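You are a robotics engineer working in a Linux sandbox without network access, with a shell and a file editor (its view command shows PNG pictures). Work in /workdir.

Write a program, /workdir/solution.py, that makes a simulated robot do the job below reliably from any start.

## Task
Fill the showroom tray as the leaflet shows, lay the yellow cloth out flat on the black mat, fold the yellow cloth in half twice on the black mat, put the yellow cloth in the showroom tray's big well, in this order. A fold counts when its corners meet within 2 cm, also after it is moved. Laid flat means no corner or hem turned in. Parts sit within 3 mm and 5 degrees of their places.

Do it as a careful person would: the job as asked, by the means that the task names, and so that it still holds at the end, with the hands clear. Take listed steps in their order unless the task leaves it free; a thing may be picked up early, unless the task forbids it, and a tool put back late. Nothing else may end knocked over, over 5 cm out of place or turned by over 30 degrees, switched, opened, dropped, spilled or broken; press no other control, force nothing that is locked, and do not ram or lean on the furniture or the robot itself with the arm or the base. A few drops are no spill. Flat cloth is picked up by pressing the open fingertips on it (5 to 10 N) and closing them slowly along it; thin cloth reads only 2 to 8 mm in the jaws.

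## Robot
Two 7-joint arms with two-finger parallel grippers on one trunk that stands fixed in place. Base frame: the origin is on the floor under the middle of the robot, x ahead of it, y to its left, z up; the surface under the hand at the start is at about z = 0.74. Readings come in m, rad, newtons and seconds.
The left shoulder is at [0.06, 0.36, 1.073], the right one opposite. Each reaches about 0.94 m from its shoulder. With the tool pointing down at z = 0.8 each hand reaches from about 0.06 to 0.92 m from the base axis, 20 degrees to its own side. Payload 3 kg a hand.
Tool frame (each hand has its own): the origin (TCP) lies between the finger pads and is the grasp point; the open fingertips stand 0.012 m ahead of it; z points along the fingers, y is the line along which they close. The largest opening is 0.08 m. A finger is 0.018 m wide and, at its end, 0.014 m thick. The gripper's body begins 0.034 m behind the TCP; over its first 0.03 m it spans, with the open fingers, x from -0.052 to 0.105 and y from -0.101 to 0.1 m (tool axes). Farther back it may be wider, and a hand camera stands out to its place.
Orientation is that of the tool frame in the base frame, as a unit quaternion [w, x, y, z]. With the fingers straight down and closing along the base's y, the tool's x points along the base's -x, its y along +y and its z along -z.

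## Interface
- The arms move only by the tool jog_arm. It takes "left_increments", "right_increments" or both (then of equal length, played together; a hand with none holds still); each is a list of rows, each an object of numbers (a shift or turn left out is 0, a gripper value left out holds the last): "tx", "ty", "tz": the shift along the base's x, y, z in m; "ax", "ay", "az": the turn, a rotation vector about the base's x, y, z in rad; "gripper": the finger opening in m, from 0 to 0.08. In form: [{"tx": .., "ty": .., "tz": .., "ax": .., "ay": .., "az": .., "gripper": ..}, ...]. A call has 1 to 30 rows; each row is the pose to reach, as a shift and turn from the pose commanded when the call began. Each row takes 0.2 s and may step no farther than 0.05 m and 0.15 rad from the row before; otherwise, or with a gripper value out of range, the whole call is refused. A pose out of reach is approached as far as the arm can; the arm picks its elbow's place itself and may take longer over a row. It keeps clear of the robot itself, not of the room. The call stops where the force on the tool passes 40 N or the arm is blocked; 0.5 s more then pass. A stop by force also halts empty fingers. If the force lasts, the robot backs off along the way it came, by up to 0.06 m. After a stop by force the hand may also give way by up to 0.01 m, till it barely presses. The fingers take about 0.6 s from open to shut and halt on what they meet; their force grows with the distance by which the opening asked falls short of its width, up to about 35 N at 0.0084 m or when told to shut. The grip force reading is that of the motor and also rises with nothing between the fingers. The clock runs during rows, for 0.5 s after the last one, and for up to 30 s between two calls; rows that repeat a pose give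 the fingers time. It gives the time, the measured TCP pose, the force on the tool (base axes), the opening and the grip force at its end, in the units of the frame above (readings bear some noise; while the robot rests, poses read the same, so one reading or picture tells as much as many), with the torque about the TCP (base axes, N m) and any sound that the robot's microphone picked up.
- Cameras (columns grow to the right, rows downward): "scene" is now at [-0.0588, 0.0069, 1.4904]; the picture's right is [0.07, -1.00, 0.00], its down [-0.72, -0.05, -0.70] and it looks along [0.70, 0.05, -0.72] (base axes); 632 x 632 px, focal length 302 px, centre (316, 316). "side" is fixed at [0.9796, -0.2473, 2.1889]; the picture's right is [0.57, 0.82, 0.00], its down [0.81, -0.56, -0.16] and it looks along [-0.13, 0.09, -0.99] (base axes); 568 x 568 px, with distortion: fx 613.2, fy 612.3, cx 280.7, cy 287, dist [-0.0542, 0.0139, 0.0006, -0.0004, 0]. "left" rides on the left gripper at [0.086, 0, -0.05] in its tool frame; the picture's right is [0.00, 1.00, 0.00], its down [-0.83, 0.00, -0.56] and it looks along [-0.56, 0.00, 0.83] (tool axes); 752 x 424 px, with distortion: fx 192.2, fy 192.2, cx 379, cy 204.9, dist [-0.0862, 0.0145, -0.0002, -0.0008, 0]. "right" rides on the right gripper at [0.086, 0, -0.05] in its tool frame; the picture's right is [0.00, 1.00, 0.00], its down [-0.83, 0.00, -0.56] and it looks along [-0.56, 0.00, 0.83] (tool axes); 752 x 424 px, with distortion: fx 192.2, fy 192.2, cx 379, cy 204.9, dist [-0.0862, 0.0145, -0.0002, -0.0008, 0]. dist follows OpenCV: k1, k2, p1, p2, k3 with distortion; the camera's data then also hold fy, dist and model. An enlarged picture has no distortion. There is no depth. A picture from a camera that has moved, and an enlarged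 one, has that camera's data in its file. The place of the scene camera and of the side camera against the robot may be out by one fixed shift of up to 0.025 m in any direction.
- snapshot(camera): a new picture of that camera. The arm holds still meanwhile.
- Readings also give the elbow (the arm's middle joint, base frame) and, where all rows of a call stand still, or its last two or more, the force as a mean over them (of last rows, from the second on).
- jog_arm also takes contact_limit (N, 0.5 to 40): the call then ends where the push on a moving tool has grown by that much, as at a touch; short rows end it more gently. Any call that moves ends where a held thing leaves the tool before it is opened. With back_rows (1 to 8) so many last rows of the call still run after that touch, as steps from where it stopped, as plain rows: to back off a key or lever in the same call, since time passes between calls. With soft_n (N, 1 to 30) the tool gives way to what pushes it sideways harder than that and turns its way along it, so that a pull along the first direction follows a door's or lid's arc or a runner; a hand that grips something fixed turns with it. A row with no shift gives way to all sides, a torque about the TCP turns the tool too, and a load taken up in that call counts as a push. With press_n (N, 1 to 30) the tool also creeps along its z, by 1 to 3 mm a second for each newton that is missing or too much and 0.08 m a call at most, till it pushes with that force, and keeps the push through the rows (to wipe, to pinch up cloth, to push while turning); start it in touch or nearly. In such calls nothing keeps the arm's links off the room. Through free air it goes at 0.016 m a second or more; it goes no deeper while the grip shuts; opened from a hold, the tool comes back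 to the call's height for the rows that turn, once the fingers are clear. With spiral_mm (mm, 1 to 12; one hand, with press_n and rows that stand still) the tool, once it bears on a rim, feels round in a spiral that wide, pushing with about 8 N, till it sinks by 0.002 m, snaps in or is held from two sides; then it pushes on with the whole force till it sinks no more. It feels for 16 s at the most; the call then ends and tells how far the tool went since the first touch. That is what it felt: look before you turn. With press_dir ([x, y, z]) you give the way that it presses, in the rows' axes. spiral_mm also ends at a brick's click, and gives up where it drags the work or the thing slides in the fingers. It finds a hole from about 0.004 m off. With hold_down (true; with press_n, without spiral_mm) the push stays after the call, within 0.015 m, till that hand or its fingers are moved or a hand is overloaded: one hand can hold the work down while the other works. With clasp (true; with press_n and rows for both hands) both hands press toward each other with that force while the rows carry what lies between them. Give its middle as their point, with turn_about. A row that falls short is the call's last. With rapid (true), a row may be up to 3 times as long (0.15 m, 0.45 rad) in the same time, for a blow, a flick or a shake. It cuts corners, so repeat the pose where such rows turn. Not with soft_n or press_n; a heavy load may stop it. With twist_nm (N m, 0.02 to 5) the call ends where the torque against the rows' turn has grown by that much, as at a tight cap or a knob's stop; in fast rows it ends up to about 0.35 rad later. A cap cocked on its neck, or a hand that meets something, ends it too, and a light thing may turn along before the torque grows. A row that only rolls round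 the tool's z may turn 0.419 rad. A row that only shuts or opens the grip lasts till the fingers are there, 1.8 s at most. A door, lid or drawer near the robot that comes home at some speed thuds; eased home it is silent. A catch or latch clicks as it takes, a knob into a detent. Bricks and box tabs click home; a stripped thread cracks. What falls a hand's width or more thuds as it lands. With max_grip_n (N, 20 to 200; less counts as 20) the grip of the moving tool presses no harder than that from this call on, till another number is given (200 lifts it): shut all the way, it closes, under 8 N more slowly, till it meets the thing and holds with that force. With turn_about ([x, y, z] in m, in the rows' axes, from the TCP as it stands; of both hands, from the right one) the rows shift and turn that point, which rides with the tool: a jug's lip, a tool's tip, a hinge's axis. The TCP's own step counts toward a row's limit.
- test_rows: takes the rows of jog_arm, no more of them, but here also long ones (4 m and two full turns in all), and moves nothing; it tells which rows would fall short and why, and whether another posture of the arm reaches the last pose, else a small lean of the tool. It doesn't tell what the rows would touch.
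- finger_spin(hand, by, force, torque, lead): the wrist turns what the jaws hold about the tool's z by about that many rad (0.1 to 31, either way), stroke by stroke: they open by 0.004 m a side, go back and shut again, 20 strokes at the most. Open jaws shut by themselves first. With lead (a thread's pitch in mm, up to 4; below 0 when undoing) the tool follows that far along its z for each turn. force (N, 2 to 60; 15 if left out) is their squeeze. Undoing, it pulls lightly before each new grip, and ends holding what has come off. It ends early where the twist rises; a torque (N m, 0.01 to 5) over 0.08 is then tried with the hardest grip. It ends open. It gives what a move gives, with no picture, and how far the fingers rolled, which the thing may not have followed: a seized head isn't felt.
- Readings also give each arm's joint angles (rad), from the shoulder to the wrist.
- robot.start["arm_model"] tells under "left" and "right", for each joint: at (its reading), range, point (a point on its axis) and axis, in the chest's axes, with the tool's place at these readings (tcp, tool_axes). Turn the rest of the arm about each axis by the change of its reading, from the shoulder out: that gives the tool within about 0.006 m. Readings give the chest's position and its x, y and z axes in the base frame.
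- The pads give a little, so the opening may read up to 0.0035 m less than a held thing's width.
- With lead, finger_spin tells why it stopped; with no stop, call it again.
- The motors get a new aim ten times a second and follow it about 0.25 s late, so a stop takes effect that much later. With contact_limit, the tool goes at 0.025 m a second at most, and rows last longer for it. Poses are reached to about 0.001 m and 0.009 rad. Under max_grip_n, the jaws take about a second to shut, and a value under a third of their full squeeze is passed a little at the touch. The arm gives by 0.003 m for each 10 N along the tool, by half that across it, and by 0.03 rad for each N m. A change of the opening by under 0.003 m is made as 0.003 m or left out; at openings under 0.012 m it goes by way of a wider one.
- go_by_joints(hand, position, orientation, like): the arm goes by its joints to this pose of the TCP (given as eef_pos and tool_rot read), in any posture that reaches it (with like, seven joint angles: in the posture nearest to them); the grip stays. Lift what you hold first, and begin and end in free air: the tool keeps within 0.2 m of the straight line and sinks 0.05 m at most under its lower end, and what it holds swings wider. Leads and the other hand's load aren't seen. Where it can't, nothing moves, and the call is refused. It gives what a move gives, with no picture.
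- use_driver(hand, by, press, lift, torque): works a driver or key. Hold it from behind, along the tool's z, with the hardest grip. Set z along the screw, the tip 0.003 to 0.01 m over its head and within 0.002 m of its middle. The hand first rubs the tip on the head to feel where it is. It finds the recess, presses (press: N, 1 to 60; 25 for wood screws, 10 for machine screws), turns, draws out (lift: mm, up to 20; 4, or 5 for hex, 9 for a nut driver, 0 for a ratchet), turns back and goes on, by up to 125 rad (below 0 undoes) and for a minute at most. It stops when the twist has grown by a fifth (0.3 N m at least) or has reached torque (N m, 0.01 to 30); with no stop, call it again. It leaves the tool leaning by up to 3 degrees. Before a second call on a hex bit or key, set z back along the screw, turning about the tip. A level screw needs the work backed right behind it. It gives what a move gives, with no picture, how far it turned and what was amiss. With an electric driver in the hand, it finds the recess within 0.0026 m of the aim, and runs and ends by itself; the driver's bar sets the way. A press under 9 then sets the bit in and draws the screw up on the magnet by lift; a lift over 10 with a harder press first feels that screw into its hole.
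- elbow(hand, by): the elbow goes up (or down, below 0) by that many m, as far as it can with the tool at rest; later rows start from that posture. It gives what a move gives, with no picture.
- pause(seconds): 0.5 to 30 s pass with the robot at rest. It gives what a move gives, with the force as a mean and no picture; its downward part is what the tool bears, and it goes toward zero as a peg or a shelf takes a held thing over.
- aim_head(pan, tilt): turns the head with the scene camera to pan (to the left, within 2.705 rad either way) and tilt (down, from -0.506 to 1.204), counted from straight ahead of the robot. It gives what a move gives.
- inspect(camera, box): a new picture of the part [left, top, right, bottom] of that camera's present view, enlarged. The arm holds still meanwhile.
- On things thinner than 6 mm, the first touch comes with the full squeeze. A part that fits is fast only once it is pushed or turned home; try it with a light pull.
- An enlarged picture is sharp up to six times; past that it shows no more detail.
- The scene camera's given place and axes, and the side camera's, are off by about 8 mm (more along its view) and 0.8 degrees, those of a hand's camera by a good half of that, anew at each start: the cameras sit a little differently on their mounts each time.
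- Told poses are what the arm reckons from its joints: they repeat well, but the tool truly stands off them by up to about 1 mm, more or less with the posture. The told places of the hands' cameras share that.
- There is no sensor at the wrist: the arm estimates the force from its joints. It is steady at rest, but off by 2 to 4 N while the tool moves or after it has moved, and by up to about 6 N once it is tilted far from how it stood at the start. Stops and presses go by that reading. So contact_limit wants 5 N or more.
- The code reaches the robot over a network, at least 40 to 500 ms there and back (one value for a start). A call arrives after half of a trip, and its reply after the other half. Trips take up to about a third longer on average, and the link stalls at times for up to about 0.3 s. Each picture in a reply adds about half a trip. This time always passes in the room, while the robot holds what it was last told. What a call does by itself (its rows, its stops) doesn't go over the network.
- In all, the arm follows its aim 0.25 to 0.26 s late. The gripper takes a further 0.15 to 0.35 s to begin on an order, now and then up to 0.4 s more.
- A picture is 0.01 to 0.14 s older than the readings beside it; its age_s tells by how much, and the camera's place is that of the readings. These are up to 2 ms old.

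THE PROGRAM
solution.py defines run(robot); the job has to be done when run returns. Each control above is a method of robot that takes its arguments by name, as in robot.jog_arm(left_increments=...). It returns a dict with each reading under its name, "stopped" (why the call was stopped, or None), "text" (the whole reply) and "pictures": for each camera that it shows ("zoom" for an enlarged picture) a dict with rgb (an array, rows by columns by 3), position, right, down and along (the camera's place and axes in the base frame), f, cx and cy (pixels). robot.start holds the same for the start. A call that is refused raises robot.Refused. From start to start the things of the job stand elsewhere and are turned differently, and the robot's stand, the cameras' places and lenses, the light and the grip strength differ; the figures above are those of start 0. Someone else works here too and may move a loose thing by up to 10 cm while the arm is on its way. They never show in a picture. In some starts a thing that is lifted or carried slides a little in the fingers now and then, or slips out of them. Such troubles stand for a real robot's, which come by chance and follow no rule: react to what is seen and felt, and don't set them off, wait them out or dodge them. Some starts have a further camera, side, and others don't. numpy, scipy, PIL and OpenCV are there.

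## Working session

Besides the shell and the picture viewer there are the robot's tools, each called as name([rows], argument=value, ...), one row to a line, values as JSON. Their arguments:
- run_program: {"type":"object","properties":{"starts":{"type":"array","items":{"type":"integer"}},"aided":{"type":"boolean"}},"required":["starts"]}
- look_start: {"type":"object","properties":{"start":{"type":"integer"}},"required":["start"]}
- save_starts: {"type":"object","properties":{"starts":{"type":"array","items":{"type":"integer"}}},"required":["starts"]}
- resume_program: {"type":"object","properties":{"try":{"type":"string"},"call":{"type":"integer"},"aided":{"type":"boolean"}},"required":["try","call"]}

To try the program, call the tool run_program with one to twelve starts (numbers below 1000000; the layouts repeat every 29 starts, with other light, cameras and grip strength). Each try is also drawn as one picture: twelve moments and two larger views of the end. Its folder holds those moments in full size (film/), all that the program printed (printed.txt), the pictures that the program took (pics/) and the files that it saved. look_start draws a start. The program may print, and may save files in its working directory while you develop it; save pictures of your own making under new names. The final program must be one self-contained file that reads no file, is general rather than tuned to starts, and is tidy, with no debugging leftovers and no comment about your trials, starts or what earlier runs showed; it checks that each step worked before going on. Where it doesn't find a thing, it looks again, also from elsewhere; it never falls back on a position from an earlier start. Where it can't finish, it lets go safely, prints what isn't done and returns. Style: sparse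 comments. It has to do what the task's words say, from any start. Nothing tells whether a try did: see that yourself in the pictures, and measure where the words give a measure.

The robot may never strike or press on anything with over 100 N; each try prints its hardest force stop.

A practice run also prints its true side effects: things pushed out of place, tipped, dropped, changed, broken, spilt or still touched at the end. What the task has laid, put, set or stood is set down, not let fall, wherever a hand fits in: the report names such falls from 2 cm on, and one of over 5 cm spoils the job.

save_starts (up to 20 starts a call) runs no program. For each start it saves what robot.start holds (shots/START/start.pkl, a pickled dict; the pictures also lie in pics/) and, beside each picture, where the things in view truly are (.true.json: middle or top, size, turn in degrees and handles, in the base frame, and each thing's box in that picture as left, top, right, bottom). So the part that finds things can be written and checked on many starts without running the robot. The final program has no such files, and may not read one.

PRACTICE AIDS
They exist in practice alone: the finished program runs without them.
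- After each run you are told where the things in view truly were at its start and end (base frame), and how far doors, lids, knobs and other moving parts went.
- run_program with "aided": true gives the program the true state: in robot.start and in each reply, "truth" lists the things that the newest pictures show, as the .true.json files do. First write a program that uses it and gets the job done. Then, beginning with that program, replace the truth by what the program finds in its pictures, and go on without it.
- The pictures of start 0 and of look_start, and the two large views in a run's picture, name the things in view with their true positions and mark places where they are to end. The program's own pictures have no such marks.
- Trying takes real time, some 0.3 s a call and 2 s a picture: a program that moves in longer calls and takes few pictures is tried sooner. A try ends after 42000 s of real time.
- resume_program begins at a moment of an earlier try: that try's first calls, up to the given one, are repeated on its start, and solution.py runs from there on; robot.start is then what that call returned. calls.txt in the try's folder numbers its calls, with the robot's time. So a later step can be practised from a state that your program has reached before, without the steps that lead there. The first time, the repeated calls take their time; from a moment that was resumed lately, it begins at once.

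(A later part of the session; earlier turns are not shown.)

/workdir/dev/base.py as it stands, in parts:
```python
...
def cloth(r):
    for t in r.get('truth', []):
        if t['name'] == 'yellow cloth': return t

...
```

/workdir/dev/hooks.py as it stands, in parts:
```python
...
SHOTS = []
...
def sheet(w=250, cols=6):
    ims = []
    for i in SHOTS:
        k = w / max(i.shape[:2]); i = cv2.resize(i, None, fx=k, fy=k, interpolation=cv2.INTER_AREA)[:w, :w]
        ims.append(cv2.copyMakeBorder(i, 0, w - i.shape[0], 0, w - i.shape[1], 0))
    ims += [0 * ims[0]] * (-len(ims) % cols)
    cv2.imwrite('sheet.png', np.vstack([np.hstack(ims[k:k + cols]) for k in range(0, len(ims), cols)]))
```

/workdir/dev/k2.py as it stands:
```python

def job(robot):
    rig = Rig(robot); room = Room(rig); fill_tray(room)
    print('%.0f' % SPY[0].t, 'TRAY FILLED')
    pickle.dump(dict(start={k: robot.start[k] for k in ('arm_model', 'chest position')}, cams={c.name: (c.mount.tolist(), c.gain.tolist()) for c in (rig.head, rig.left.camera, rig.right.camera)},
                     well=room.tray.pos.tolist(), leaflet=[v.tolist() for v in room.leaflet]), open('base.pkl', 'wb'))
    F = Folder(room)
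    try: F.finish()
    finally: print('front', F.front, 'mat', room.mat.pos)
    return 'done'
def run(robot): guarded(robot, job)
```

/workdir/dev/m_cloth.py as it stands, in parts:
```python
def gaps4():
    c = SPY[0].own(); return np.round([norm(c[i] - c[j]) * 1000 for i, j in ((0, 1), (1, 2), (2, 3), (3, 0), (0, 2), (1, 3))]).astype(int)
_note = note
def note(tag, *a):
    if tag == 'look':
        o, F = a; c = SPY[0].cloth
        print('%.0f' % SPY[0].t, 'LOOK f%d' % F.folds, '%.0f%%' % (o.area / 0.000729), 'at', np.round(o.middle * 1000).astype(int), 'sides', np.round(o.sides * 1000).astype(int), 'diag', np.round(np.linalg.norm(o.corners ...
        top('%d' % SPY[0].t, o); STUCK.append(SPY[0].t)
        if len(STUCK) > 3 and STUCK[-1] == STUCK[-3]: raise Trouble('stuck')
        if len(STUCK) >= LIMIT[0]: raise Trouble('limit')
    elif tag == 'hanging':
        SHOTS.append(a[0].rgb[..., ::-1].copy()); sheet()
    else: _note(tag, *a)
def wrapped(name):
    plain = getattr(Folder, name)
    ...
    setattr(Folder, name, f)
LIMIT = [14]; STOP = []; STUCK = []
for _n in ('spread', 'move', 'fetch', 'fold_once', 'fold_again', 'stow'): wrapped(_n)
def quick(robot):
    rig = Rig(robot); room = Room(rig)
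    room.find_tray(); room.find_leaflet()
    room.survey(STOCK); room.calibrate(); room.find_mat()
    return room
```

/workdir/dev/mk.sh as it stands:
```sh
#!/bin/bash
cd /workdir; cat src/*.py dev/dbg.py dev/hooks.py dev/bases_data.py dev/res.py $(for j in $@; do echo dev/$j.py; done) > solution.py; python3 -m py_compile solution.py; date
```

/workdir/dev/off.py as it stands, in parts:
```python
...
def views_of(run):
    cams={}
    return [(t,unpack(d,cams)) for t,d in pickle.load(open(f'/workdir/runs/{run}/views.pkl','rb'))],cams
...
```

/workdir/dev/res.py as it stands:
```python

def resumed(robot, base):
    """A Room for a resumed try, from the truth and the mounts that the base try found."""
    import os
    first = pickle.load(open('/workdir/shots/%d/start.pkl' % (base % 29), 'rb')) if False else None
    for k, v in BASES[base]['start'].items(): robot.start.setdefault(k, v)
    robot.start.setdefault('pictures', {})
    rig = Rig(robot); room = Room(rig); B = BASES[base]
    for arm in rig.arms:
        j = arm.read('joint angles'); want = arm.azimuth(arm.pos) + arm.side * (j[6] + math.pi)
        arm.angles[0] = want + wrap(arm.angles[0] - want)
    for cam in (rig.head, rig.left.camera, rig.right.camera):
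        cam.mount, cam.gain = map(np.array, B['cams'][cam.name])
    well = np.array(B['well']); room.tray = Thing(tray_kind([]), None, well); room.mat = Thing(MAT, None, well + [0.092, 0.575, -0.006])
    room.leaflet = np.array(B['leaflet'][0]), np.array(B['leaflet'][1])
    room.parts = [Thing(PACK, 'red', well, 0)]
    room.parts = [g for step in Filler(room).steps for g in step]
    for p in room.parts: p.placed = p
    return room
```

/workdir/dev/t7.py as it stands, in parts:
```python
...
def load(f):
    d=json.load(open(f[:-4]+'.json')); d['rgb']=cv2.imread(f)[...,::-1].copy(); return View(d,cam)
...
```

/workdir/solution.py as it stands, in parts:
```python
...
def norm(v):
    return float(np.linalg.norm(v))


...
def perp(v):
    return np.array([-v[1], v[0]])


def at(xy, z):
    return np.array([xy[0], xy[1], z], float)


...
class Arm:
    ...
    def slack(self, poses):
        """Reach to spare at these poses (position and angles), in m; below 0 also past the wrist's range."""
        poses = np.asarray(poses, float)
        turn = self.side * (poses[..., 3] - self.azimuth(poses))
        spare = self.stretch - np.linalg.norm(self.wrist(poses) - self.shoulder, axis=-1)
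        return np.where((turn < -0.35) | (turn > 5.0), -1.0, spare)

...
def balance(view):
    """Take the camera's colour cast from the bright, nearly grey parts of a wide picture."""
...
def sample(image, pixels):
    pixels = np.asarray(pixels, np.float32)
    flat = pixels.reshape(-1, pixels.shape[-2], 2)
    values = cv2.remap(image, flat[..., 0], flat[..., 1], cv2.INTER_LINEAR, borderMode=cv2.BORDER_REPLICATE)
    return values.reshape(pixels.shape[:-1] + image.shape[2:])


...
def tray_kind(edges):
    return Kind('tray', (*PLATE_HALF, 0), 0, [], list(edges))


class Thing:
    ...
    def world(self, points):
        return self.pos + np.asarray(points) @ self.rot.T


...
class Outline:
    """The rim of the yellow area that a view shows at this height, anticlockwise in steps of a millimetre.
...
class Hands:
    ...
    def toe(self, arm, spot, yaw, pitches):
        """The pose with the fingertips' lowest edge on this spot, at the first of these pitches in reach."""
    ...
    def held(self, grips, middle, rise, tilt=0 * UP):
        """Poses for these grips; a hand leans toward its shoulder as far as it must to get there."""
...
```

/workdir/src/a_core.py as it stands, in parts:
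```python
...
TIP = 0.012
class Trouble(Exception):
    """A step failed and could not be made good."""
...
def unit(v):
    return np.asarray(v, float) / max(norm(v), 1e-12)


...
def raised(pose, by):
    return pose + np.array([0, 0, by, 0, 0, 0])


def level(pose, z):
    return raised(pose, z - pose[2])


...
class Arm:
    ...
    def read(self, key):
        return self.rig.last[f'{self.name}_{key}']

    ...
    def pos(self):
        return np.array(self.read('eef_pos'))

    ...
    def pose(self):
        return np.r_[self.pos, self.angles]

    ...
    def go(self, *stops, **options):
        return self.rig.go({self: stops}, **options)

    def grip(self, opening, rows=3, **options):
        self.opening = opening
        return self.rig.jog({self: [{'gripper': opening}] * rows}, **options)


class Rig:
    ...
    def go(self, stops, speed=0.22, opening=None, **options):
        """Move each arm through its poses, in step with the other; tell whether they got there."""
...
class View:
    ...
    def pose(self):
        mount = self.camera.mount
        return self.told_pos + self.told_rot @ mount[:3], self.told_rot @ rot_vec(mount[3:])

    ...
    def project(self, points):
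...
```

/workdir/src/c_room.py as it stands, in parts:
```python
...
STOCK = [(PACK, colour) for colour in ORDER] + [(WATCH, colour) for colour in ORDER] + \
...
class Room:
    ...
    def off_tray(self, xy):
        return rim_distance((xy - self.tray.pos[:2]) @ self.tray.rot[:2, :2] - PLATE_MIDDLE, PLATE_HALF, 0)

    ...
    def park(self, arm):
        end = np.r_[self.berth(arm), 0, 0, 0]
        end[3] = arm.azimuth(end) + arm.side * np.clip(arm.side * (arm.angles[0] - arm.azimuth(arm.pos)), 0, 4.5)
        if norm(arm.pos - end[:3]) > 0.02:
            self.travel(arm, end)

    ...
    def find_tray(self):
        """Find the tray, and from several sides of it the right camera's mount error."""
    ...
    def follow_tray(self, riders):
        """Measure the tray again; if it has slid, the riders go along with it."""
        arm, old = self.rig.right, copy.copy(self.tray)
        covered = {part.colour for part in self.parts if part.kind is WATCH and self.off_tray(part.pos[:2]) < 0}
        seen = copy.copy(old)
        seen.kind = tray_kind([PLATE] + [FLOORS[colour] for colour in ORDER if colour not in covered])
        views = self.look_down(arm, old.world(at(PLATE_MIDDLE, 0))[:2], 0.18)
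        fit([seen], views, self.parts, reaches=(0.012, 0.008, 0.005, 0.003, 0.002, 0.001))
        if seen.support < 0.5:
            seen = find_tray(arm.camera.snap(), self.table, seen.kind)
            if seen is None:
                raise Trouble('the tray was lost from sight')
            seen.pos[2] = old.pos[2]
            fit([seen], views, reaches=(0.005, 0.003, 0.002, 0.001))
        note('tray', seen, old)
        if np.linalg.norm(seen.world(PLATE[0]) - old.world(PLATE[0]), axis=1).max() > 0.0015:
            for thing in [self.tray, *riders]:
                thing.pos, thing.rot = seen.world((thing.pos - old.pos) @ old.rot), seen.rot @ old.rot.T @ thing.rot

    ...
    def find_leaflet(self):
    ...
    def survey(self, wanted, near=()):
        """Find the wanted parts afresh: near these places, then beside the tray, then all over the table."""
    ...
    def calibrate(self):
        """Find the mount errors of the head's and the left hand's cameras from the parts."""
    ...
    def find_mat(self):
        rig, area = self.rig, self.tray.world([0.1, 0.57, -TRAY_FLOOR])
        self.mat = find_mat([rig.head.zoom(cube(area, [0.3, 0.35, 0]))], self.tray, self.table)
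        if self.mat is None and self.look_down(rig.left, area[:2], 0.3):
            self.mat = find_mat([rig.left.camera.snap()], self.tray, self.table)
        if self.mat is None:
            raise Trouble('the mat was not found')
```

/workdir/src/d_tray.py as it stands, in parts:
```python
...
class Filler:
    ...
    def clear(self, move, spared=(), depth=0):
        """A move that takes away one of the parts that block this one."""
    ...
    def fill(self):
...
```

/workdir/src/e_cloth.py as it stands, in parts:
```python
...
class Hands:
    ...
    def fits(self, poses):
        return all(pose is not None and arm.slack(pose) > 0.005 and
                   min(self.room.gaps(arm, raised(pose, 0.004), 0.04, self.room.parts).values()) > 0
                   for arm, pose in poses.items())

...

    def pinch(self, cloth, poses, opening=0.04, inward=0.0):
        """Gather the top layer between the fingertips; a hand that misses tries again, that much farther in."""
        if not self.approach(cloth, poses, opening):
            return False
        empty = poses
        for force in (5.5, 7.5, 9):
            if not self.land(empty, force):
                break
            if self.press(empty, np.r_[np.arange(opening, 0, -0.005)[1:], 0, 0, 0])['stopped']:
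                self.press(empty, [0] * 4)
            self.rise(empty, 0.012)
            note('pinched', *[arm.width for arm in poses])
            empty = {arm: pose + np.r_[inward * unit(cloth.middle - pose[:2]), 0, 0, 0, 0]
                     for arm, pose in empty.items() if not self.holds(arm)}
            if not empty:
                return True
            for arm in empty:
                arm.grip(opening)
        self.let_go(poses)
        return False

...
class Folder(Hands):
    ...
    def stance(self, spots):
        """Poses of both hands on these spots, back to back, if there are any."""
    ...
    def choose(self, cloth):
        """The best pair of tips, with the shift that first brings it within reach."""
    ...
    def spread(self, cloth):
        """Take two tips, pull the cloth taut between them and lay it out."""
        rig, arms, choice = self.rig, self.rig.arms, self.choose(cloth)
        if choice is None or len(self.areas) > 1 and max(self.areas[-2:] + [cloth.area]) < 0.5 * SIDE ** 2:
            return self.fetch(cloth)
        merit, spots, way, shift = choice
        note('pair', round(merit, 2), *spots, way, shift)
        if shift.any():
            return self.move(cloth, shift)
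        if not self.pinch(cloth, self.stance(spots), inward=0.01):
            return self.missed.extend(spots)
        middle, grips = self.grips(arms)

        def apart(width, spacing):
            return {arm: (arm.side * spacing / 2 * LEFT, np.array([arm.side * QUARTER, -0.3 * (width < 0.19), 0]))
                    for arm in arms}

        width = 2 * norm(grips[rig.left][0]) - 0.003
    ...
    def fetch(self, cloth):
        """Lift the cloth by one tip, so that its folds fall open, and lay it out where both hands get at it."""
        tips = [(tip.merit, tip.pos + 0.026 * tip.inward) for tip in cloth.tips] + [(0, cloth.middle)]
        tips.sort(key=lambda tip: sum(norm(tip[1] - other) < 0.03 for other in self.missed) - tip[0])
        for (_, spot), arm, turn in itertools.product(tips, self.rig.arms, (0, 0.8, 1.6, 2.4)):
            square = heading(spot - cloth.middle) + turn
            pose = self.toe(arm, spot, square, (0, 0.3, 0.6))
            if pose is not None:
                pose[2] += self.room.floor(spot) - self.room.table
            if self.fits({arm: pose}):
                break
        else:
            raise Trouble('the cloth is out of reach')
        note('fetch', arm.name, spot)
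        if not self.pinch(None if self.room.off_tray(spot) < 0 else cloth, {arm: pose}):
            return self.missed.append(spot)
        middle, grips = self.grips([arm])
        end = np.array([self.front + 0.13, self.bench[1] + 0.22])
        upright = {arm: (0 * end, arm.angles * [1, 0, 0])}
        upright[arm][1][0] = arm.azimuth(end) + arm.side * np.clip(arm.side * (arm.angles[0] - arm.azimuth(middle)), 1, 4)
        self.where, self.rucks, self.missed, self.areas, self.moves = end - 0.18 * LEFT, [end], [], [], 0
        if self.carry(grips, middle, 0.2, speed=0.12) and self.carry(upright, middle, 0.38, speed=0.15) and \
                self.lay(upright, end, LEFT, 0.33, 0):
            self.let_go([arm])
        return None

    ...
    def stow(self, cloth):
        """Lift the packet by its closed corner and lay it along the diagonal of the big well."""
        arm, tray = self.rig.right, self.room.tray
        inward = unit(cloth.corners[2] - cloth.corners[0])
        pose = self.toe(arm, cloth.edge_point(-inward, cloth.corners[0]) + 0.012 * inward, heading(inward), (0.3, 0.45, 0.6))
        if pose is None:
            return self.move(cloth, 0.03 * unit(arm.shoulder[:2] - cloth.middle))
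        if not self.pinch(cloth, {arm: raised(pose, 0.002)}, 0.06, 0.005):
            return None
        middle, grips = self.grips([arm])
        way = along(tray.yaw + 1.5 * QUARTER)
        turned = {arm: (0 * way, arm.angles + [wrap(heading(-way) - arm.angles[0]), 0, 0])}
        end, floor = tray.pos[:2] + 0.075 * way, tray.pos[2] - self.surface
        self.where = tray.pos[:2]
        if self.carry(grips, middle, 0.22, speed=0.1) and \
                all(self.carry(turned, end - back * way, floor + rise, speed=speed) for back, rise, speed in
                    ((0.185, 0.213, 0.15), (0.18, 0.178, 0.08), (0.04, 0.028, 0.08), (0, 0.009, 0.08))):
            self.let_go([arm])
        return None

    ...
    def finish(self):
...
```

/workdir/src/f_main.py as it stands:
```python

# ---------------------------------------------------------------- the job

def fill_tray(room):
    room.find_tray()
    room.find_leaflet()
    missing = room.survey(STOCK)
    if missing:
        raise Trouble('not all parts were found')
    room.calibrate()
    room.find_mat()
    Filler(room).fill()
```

```bash
cd /workdir && python3 - <<'E'
s=open('src/e_cloth.py').read()
def rep(a,b):
    global s
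    assert s.count(a)==1,(a,s.count(a)); s=s.replace(a,b)
rep('''    def pinch(self, cloth, poses, opening=0.04, inward=0.0):
        """Gather the top layer between the fingertips; a hand that misses tries again, that much farther in."""''','''    def pinch(self, cloth, poses, opening=0.04, toward=None):
        """Gather the top layer between the fingertips; a hand that misses tries again, a little toward that point."""''')
rep('''            empty = {arm: pose + np.r_[inward * unit(cloth.middle - pose[:2]), 0, 0, 0, 0]
''','''            empty = {arm: pose if toward is None else pose + np.r_[0.008 * unit(toward - pose[:2]), 0, 0, 0, 0]
''')
rep("self.pinch(cloth, self.stance(spots), inward=0.01)","self.pinch(None, self.stance(spots), toward=cloth.middle)")
rep("self.pinch(None if self.room.off_tray(spot) < 0 else cloth, {arm: pose})","self.pinch(None, {arm: pose}, toward=cloth.middle)")
rep("{arm: raised(pose, 0.002)}, 0.06, 0.005)","{arm: raised(pose, 0.002)}, 0.06, cloth.middle)")
open('src/e_cloth.py','w').write(s)
E
cat > dev/v1.py <<'E'
exec(open('/workdir/dev/off.py').read())
V,cams=views_of('045_start103')
ims=[]; vs=[]
for t,v in V:
    tt=float(t.split('@')[1])
    if tt>360:
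        v.camera.mount,v.camera.gain=v.saved
        w=[x for x in v.things if 'purple watch' in x['name']]
        print(t,w and {k:w[0][k] for k in w[0] if k!='name'})
        if w and len(ims)<4:
            p=v.project(np.array(w[0]['centre'])).astype(int); im=v.rgb[max(0,p[1]-110):p[1]+110,max(0,p[0]-110):p[0]+110,::-1]
            if im.size: ims.append(cv2.resize(im,(330,330)))
cv2.imwrite('tmp/m1.png',np.hstack(ims))
E
python3 dev/v1.py | head -8; sed -n 1,60p src/b_see.py
```

```text
look_down/look_over@366 {'centre': [0.753, -0.439, 0.757], 'size': [0.033, 0.039, 0.011], 'yaw': 68.0, 'tilt': 180, 'foot_top_z': [0.752, 0.763]}
look_down/look_over@368 {'centre': [0.753, -0.439, 0.757], 'size': [0.033, 0.039, 0.011], 'yaw': 68.0, 'tilt': 180, 'foot_top_z': [0.752, 0.763]}
look_down/look_over@370 {'centre': [0.753, -0.439, 0.757], 'size': [0.033, 0.039, 0.011], 'yaw': 68.0, 'tilt': 180, 'foot_top_z': [0.752, 0.763]}
look_down/look_over@372 {'centre': [0.753, -0.439, 0.757], 'size': [0.033, 0.039, 0.011], 'yaw': 68.0, 'tilt': 180, 'foot_top_z': [0.752, 0.763]}
look_down/look_over@374 {'centre': [0.753, -0.439, 0.757], 'size': [0.033, 0.039, 0.011], 'yaw': 68.0, 'tilt': 180, 'foot_top_z': [0.752, 0.763]}
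look_down/look_over@376 {'centre': [0.753, -0.439, 0.757], 'size': [0.033, 0.039, 0.011], 'yaw': 68.0, 'tilt': 180, 'foot_top_z': [0.752, 0.763]}
look_down/look_over@378 {'centre': [0.753, -0.439, 0.757], 'size': [0.033, 0.039, 0.011], 'yaw': 68.0, 'tilt': 180, 'foot_top_z': [0.752, 0.763]}
look_down/look_over@380 {'centre': [0.753, -0.439, 0.757], 'size': [0.033, 0.039, 0.011], 'yaw': 68.0, 'tilt': 180, 'foot_top_z': [0.752, 0.763]}


# ---------------------------------------------------------------- colours

# hue, hue tolerance, and the saturations over which a pixel comes to count
COLOURS = {'red': (0, 11, 0.2, 0.5), 'orange': (25, 12, 0.2, 0.55), 'yellow': (51, 15, 0.14, 0.42),
           'green': (130, 35, 0.14, 0.42), 'purple': (272, 24, 0.18, 0.45),
           'blue': (216, 33, 0.03, 0.14), 'sky': (203, 33, 0.03, 0.14)}


def ramp(v, low, high):
    return np.clip((v - low) / (high - low), 0, 1)


def balance(view):
    """Take the camera's colour cast from the bright, nearly grey parts of a wide picture."""
    rgb = cv2.blur(view.rgb, (5, 5))[::3, ::3].reshape(-1, 3).astype(float)
    top = rgb.max(1)
    grey = rgb[(np.ptp(rgb, axis=1) < 0.22 * top) & (top < 250)]
    grey = grey[grey.sum(1) >= np.percentile(grey.sum(1), 60)]
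    view.camera.gain = 1 / np.median(grey / grey.mean(1, keepdims=True), axis=0)


def tint(view, colour):
    """How plainly each pixel shows that colour, from 0 to 1."""
    if 'hsv' not in view.tints:
        rgb = cv2.GaussianBlur(view.rgb.astype(np.float32), (0, 0), 0.6) * (view.camera.gain / 255)
        view.tints['hsv'] = cv2.split(cv2.cvtColor(rgb.astype(np.float32), cv2.COLOR_RGB2HSV))
    if colour not in view.tints:
        h, s, v = view.tints['hsv']
        if colour == 'dark':
            plain = -0.6 * np.log(v + 0.03)
        else:
            hue, spread, low, high = COLOURS[colour]
            near = ramp(np.abs(wrap(h - hue, 360)), 1.3 * spread, 0.7 * spread)
            pale = colour in ('blue', 'sky')
            plain = ramp(near * s * v, low, high) if pale else near * ramp(s, low, high) * ramp(v, 0.07, 0.16)
        view.tints[colour] = plain.astype(np.float32)
    return view.tints[colour]


def sample(image, pixels):
    pixels = np.asarray(pixels, np.float32)
    flat = pixels.reshape(-1, pixels.shape[-2], 2)
    values = cv2.remap(image, flat[..., 0], flat[..., 1], cv2.INTER_LINEAR, borderMode=cv2.BORDER_REPLICATE)
    return values.reshape(pixels.shape[:-1] + image.shape[2:])


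# ---------------------------------------------------------------- shapes

def outline(hx, hy, radius):
    turns = np.linspace(0, math.pi / 2, 9 if radius else 1)
    return np.array([np.array([hx - radius, hy - radius]) * sign + radius * along(t + k * math.pi / 2)
                     for k, sign in enumerate(((1, 1), (-1, 1), (-1, -1), (1, -1))) for t in turns])


def solid(hx, hy, radius, levels, centre=(0, 0)):
    """Corner points of a convex solid, from its outline and (height, inset) pairs."""
    return np.array([at(p + centre, z) for z, inset in levels
                     for p in outline(hx - inset, hy - inset, max(radius - inset, 0))])
```

View /workdir/tmp/m1.png

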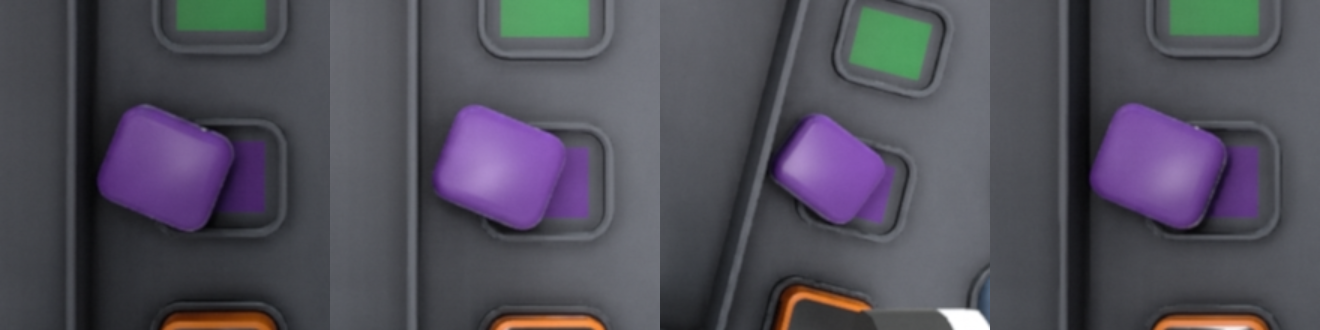

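```bash
cd /workdir && python3 - <<'E'
s=open('src/c_room.py').read()
a='''            if seen is None:
                raise Trouble('the tray was lost from sight')
'''
assert a in s
s=s.replace(a,'''            if seen is None:
                return
''')
open('src/c_room.py','w').write(s)
open('src/f_main.py','w').write('''

# ---------------------------------------------------------------- the job

def fill_tray(room):
    room.find_tray()
    room.find_leaflet()
    missing = room.survey(STOCK)
    if missing:
        raise Trouble('not all parts were found')
    room.calibrate()
    room.find_mat()
    Filler(room).fill()


def fold_cloth(room):
    Folder(room).finish()


def clear_hands(room):
    """Set down whatever is still held, and take both hands up and away."""
    for arm in room.rig.arms:
        if arm.opening == 0:
            arm.go(level(arm.pose, room.table + TIP), speed=0.025, contact_limit=7)
            arm.grip(min(arm.width + 0.012, 0.08))
        if arm.pos[2] < room.table + 0.15:
            arm.go(level(arm.pose, room.table + 0.16), speed=0.1)
    for arm in room.rig.arms * bool(room.tray):
        room.park(arm)


def run(robot):
    room = Room(Rig(robot))
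    left = ['fill the showroom tray', 'lay the cloth flat, fold it twice and put it in the big well']
    try:
        for step in (fill_tray, fold_cloth):
            step(room)
            left.pop(0)
    except (Trouble, robot.Refused) as trouble:
        print(f"Not done: {'; '.join(left)} ({trouble})")
    clear_hands(room)
''')
s=open('dev/m_cloth.py').read()
s=s.replace("""    else: _note(tag, *a)
""","""    elif tag == 'under':
        SHOTS.append(a[0].rgb[:, 164:588, ::-1].copy()); sheet(); print('    under %.2f' % a[1], gaps4())
    elif tag == 'landed':
        LAND.append('%.0f:' % a[0] + ','.join('%.1f/%.1f' % (arm.read('ft_force')[2], 1000 * (arm.pos[2] - p[2])) for arm, p in a[1].items()))
    elif tag == 'pinched':
        print('    pinched', *a, '|', *LAND); LAND.clear()
    else: _note(tag, *a)
""").replace("LIMIT = [14]","LAND = []; LIMIT = [16]")
s=s[:s.index('def quick')]
open('dev/m_cloth.py','w').write(s)
s=open('dev/k2.py').read()
s=s.replace("    return 'done'","    clear_hands(room); return 'done'")
open('dev/k2.py','w').write(s)
E
cat dev/pairs.py | head -30; cat dev/heaps.py | head -20
```

```text
import sys; sys.path.insert(0,'/workdir')
import pickle,cv2,numpy as np,json,types
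import solution as S
ims=[]
for s in range(29):
    d=pickle.load(open(f'/workdir/shots/{s}/start.pkl','rb'))
    rig=S.Rig(types.SimpleNamespace(start=d)); v=rig.left.camera.whole; S.balance(v)
    T=json.load(open(f'/workdir/shots/{s}/pics/000_scene.true.json')); T=T if isinstance(T,list) else T['things']
    c=[t for t in T if 'cloth' in t['name']][0]; m=np.array(c['centre'])
    o=S.Outline(v,0.747,m[:2])
    F=types.SimpleNamespace(chance=np.random.default_rng(0),rounds=0,rucks=[])
    P=sorted(S.Folder.pairs(F,o),key=lambda p:-p[0])
    g=np.stack(np.meshgrid(m[0]+np.linspace(.16,-.16,200),m[1]+np.linspace(.16,-.16,200),indexing='ij'),-1)
    im=S.sample(v.rgb,v.project(np.dstack([g,np.full((200,200),.747)])))[...,::-1].copy()
    f=lambda q:(int((m[1]+.16-q[1])/.0016),int((m[0]+.16-q[0])/.0016))
    for q in c['own_corners']: cv2.circle(im,f(q),3,(255,0,0),1)
    for t in o.tips: cv2.putText(im,'%.0f'%(t.merit*10),f(t.pos-0.012*t.inward),0,.4,(255,255,255),1)
    if P: cv2.line(im,f(P[0][1][0]),f(P[0][1][1]),(0,0,255),2)
    cv2.putText(im,'%d %.2f %d'%(s,P[0][0] if P else 0,P[0][2] if P else 0),(2,14),0,.5,(0,0,255),1); ims.append(im)
ims+= [0*ims[0]]*3
cv2.imwrite('/workdir/tmp/m1.png',np.vstack([np.hstack(ims[k:k+8]) for k in range(0,32,8)]))
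import pickle,cv2,numpy as np,json
ims=[]
for s in range(29):
    d=pickle.load(open(f'/workdir/shots/{s}/start.pkl','rb')); p=d['pictures']['left']
    T=json.load(open(f'/workdir/shots/{s}/pics/000_scene.true.json')); T=T if isinstance(T,list) else T['things']
    c=[t for t in T if 'cloth' in t['name']][0]; m=np.array(c['centre'])
    g=np.stack(np.meshgrid(m[0]+np.linspace(.16,-.16,200),m[1]+np.linspace(.16,-.16,200),indexing='ij'),-1)
    R=np.array([p['right'],p['down'],p['along']]).T
    def pr(P):
        q=(P-p['position'])@R; xy=q[...,:2]/q[...,2:]; r2=(xy**2).sum(-1,keepdims=True); k=p['dist']
        return (xy*(1+k[0]*r2+k[1]*r2*r2)*p['f']+[p['cx'],p['cy']]).astype(np.float32)
    px=pr(np.dstack([g,np.full((200,200),.75)]))
    im=cv2.remap(p['rgb'],px[...,0],px[...,1],cv2.INTER_CUBIC)[...,::-1].copy()
    for q in c['own_corners']: cv2.circle(im,(int((m[1]+.16-q[1])/.0016),int((m[0]+.16-q[0])/.0016)),3,(255,0,0),1)
    cv2.putText(im,'%d %.2f'%(s,c['lies_open']),(2,14),0,.5,(0,0,255),1); ims.append(im)
ims+= [0*ims[0]]*3
cv2.imwrite('/workdir/tmp/m1.png',np.vstack([np.hstack(ims[k:k+8]) for k in range(0,32,8)]))
```

```bash
cd /workdir && dev/mk.sh m_cloth k2 && cat > dev/pairs.py <<'E'
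import sys; sys.path.insert(0,'/workdir')
import pickle,cv2,numpy as np,json,types,time
import solution as S
ims=[]; done=set()
for s in range(29):
    d=pickle.load(open(f'/workdir/shots/{s}/start.pkl','rb'))
    rig=S.Rig(types.SimpleNamespace(start=d)); v=rig.left.camera.whole; S.balance(v); L,R=rig.arms
    T=json.load(open(f'/workdir/shots/{s}/pics/000_scene.true.json')); T=T if isinstance(T,list) else T['things']
    c=[t for t in T if 'cloth' in t['name']][0]; m=np.array(c['centre']); mat=np.array([t for t in T if 'mat' in t['name']][0]['top'])
    room=S.Room(rig); room.mat=S.Thing(S.MAT,None,mat); room.tray=S.Thing(S.tray_kind([]),None,mat-[0.092,0.575,-0.006])
    room.leaflet=room.tray.world([0.255,0,0]),np.array([-0.9,0,0.44]); room.parts=[S.Thing(S.PACK,'red',mat,0)]; room.parts=[g for st in S.Filler(room).steps for g in st]
    F=S.Folder(room); F.fronts=[mat[0]-0.22]
    o=S.Outline(v,0.747,m[:2]); t0=time.time(); P=F.choose(o); t0=time.time()-t0
    g=np.stack(np.meshgrid(m[0]+np.linspace(.16,-.16,160),m[1]+np.linspace(.16,-.16,160),indexing='ij'),-1)
    im=S.sample(v.rgb,v.project(np.dstack([g,np.full((160,160),.747)])))[...,::-1].copy()
    f=lambda q:(int((m[1]+.16-q[1])/.002),int((m[0]+.16-q[0])/.002))
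    for q in c['own_corners']: cv2.circle(im,f(q),3,(255,0,0),1)
    if P: cv2.line(im,f(P[1][0]),f(P[1][1]),(0,0,255),2)
    cv2.putText(im,'%d %.1f %d s%.0f'%(s,P[0],P[2],100*S.norm(P[3])) if P else '%d none'%s,(2,14),0,.45,(0,0,255),1); ims.append(im)
    key=tuple(mat[:2])
    if key in done: continue
    done.add(key); Q=S.QUARTER; A=S.AHEAD; Y=S.LEFT
    sl=lambda g,*a:[int(1000*k.slack(p)) for k,p in F.held(g,*a).items()]
    ap=lambda w:{a:(a.side*w/2*Y,np.array([a.side*Q,-0.3*(w<0.19),0])) for a in rig.arms}
    out=[key,'t%.1f'%t0]
    for w in (0.11,0.17,0.235,0.32):
        e=[a for a in np.arange(0.3,0.23,-0.01) if F.fits(F.held(ap(w),np.array([F.front+a,F.bench[1]+max(0,w/2-0.13)]),0.009))]; out.append(e and round(e[0],2))
    e=np.array([F.front-0.03,F.home[1]]); tl=0.6*S.at(S.perp(-A),0); out+=['full',sl(ap(0.235),e+0.29*A,0.26,tl),sl(ap(0.235),e,0.009)]
    mid=F.home; p={a:F.toe(a,mid+a.side*0.127*Y,a.side*Q,(0,-0.15,-0.3)) for a in rig.arms}; out+=['f1',F.fits(p),p[R] is not None and p[R][4]]
    x=mat[0]-0.18+0.02; p={L:F.toe(L,np.array([x+0.133,F.home[1]]),0,(-0.3,-0.15)),R:F.toe(R,np.array([x+0.004,F.home[1]]),0,(0.5,0.65))}; out+=['f2',F.fits(p),p[R] is not None and p[R][4]]
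    if F.fits(p):
        g={a:((0.065 if a is L else -0.065)*A,q[3:]) for a,q in p.items()}; e=np.array([x+0.068,max(0.1,mat[1]-0.16)]); tl=0.2*S.at(S.perp(-Y),0)
        out+=[sl(g,e+0.175*Y,0.145,tl),sl(g,e,0.009,tl),[np.round(q[4],2) for q in F.held(g,e,0.009,tl).values()]]
    print(*out)
ims+= [0*ims[0]]*3
cv2.imwrite('/workdir/tmp/m1.png',np.vstack([np.hstack(ims[k:k+8]) for k in range(0,32,8)]))
E
python3 dev/pairs.py 2>&1 | sed 's/np.float64//g'
```

```text
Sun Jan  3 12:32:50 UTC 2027
((0.73), (0.24)) t0.4 0.3 0.29 0.3 0.3 full [201, 53] [371, 179] f1 True 0.0 f2 True 0.5 [82, 75] [27, 182] [(-0.29), (0.49)]
((0.73), (0.29)) t0.4 0.29 0.29 0.3 0.3 full [201, 22] [371, 143] f1 True -0.3 f2 True 0.5 [86, 51] [38, 162] [(-0.29), (0.49)]
((0.78), (0.24)) t0.1 0.27 0.3 0.3 0.3 full [151, 20] [322, 145] f1 False False f2 True 0.5 [33, 45] [16, 147] [(-0.16), (0.49)]
((0.78), (0.14)) t0.1 0.27 0.3 0.3 0.3 full [139, 64] [305, 209] f1 True 0.0 f2 True 0.5 [67, 45] [23, 147] [(-0.1), (0.49)]
((0.73), (0.19)) t0.0 0.3 0.29 0.3 0.3 full [196, 81] [364, 214] f1 True 0.0 f2 True 0.5 [81, 75] [27, 182] [(-0.29), (0.49)]
((0.78), (0.19)) t0.0 0.27 0.3 0.3 0.3 full [147, 40] [316, 178] f1 True -0.15 f2 True 0.5 [32, 45] [15, 147] [(-0.16), (0.49)]
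((0.73), (0.34)) t0.3 0.29 0.29 0.3 0.3 full [198, 18] [366, 104] f1 False False f2 False False
((0.73), (0.14)) t0.0 0.3 0.29 0.3 0.3 full [188, 108] [352, 247] f1 True 0.0 f2 True 0.5 [81, 75] [27, 182] [(-0.29), (0.49)]
```

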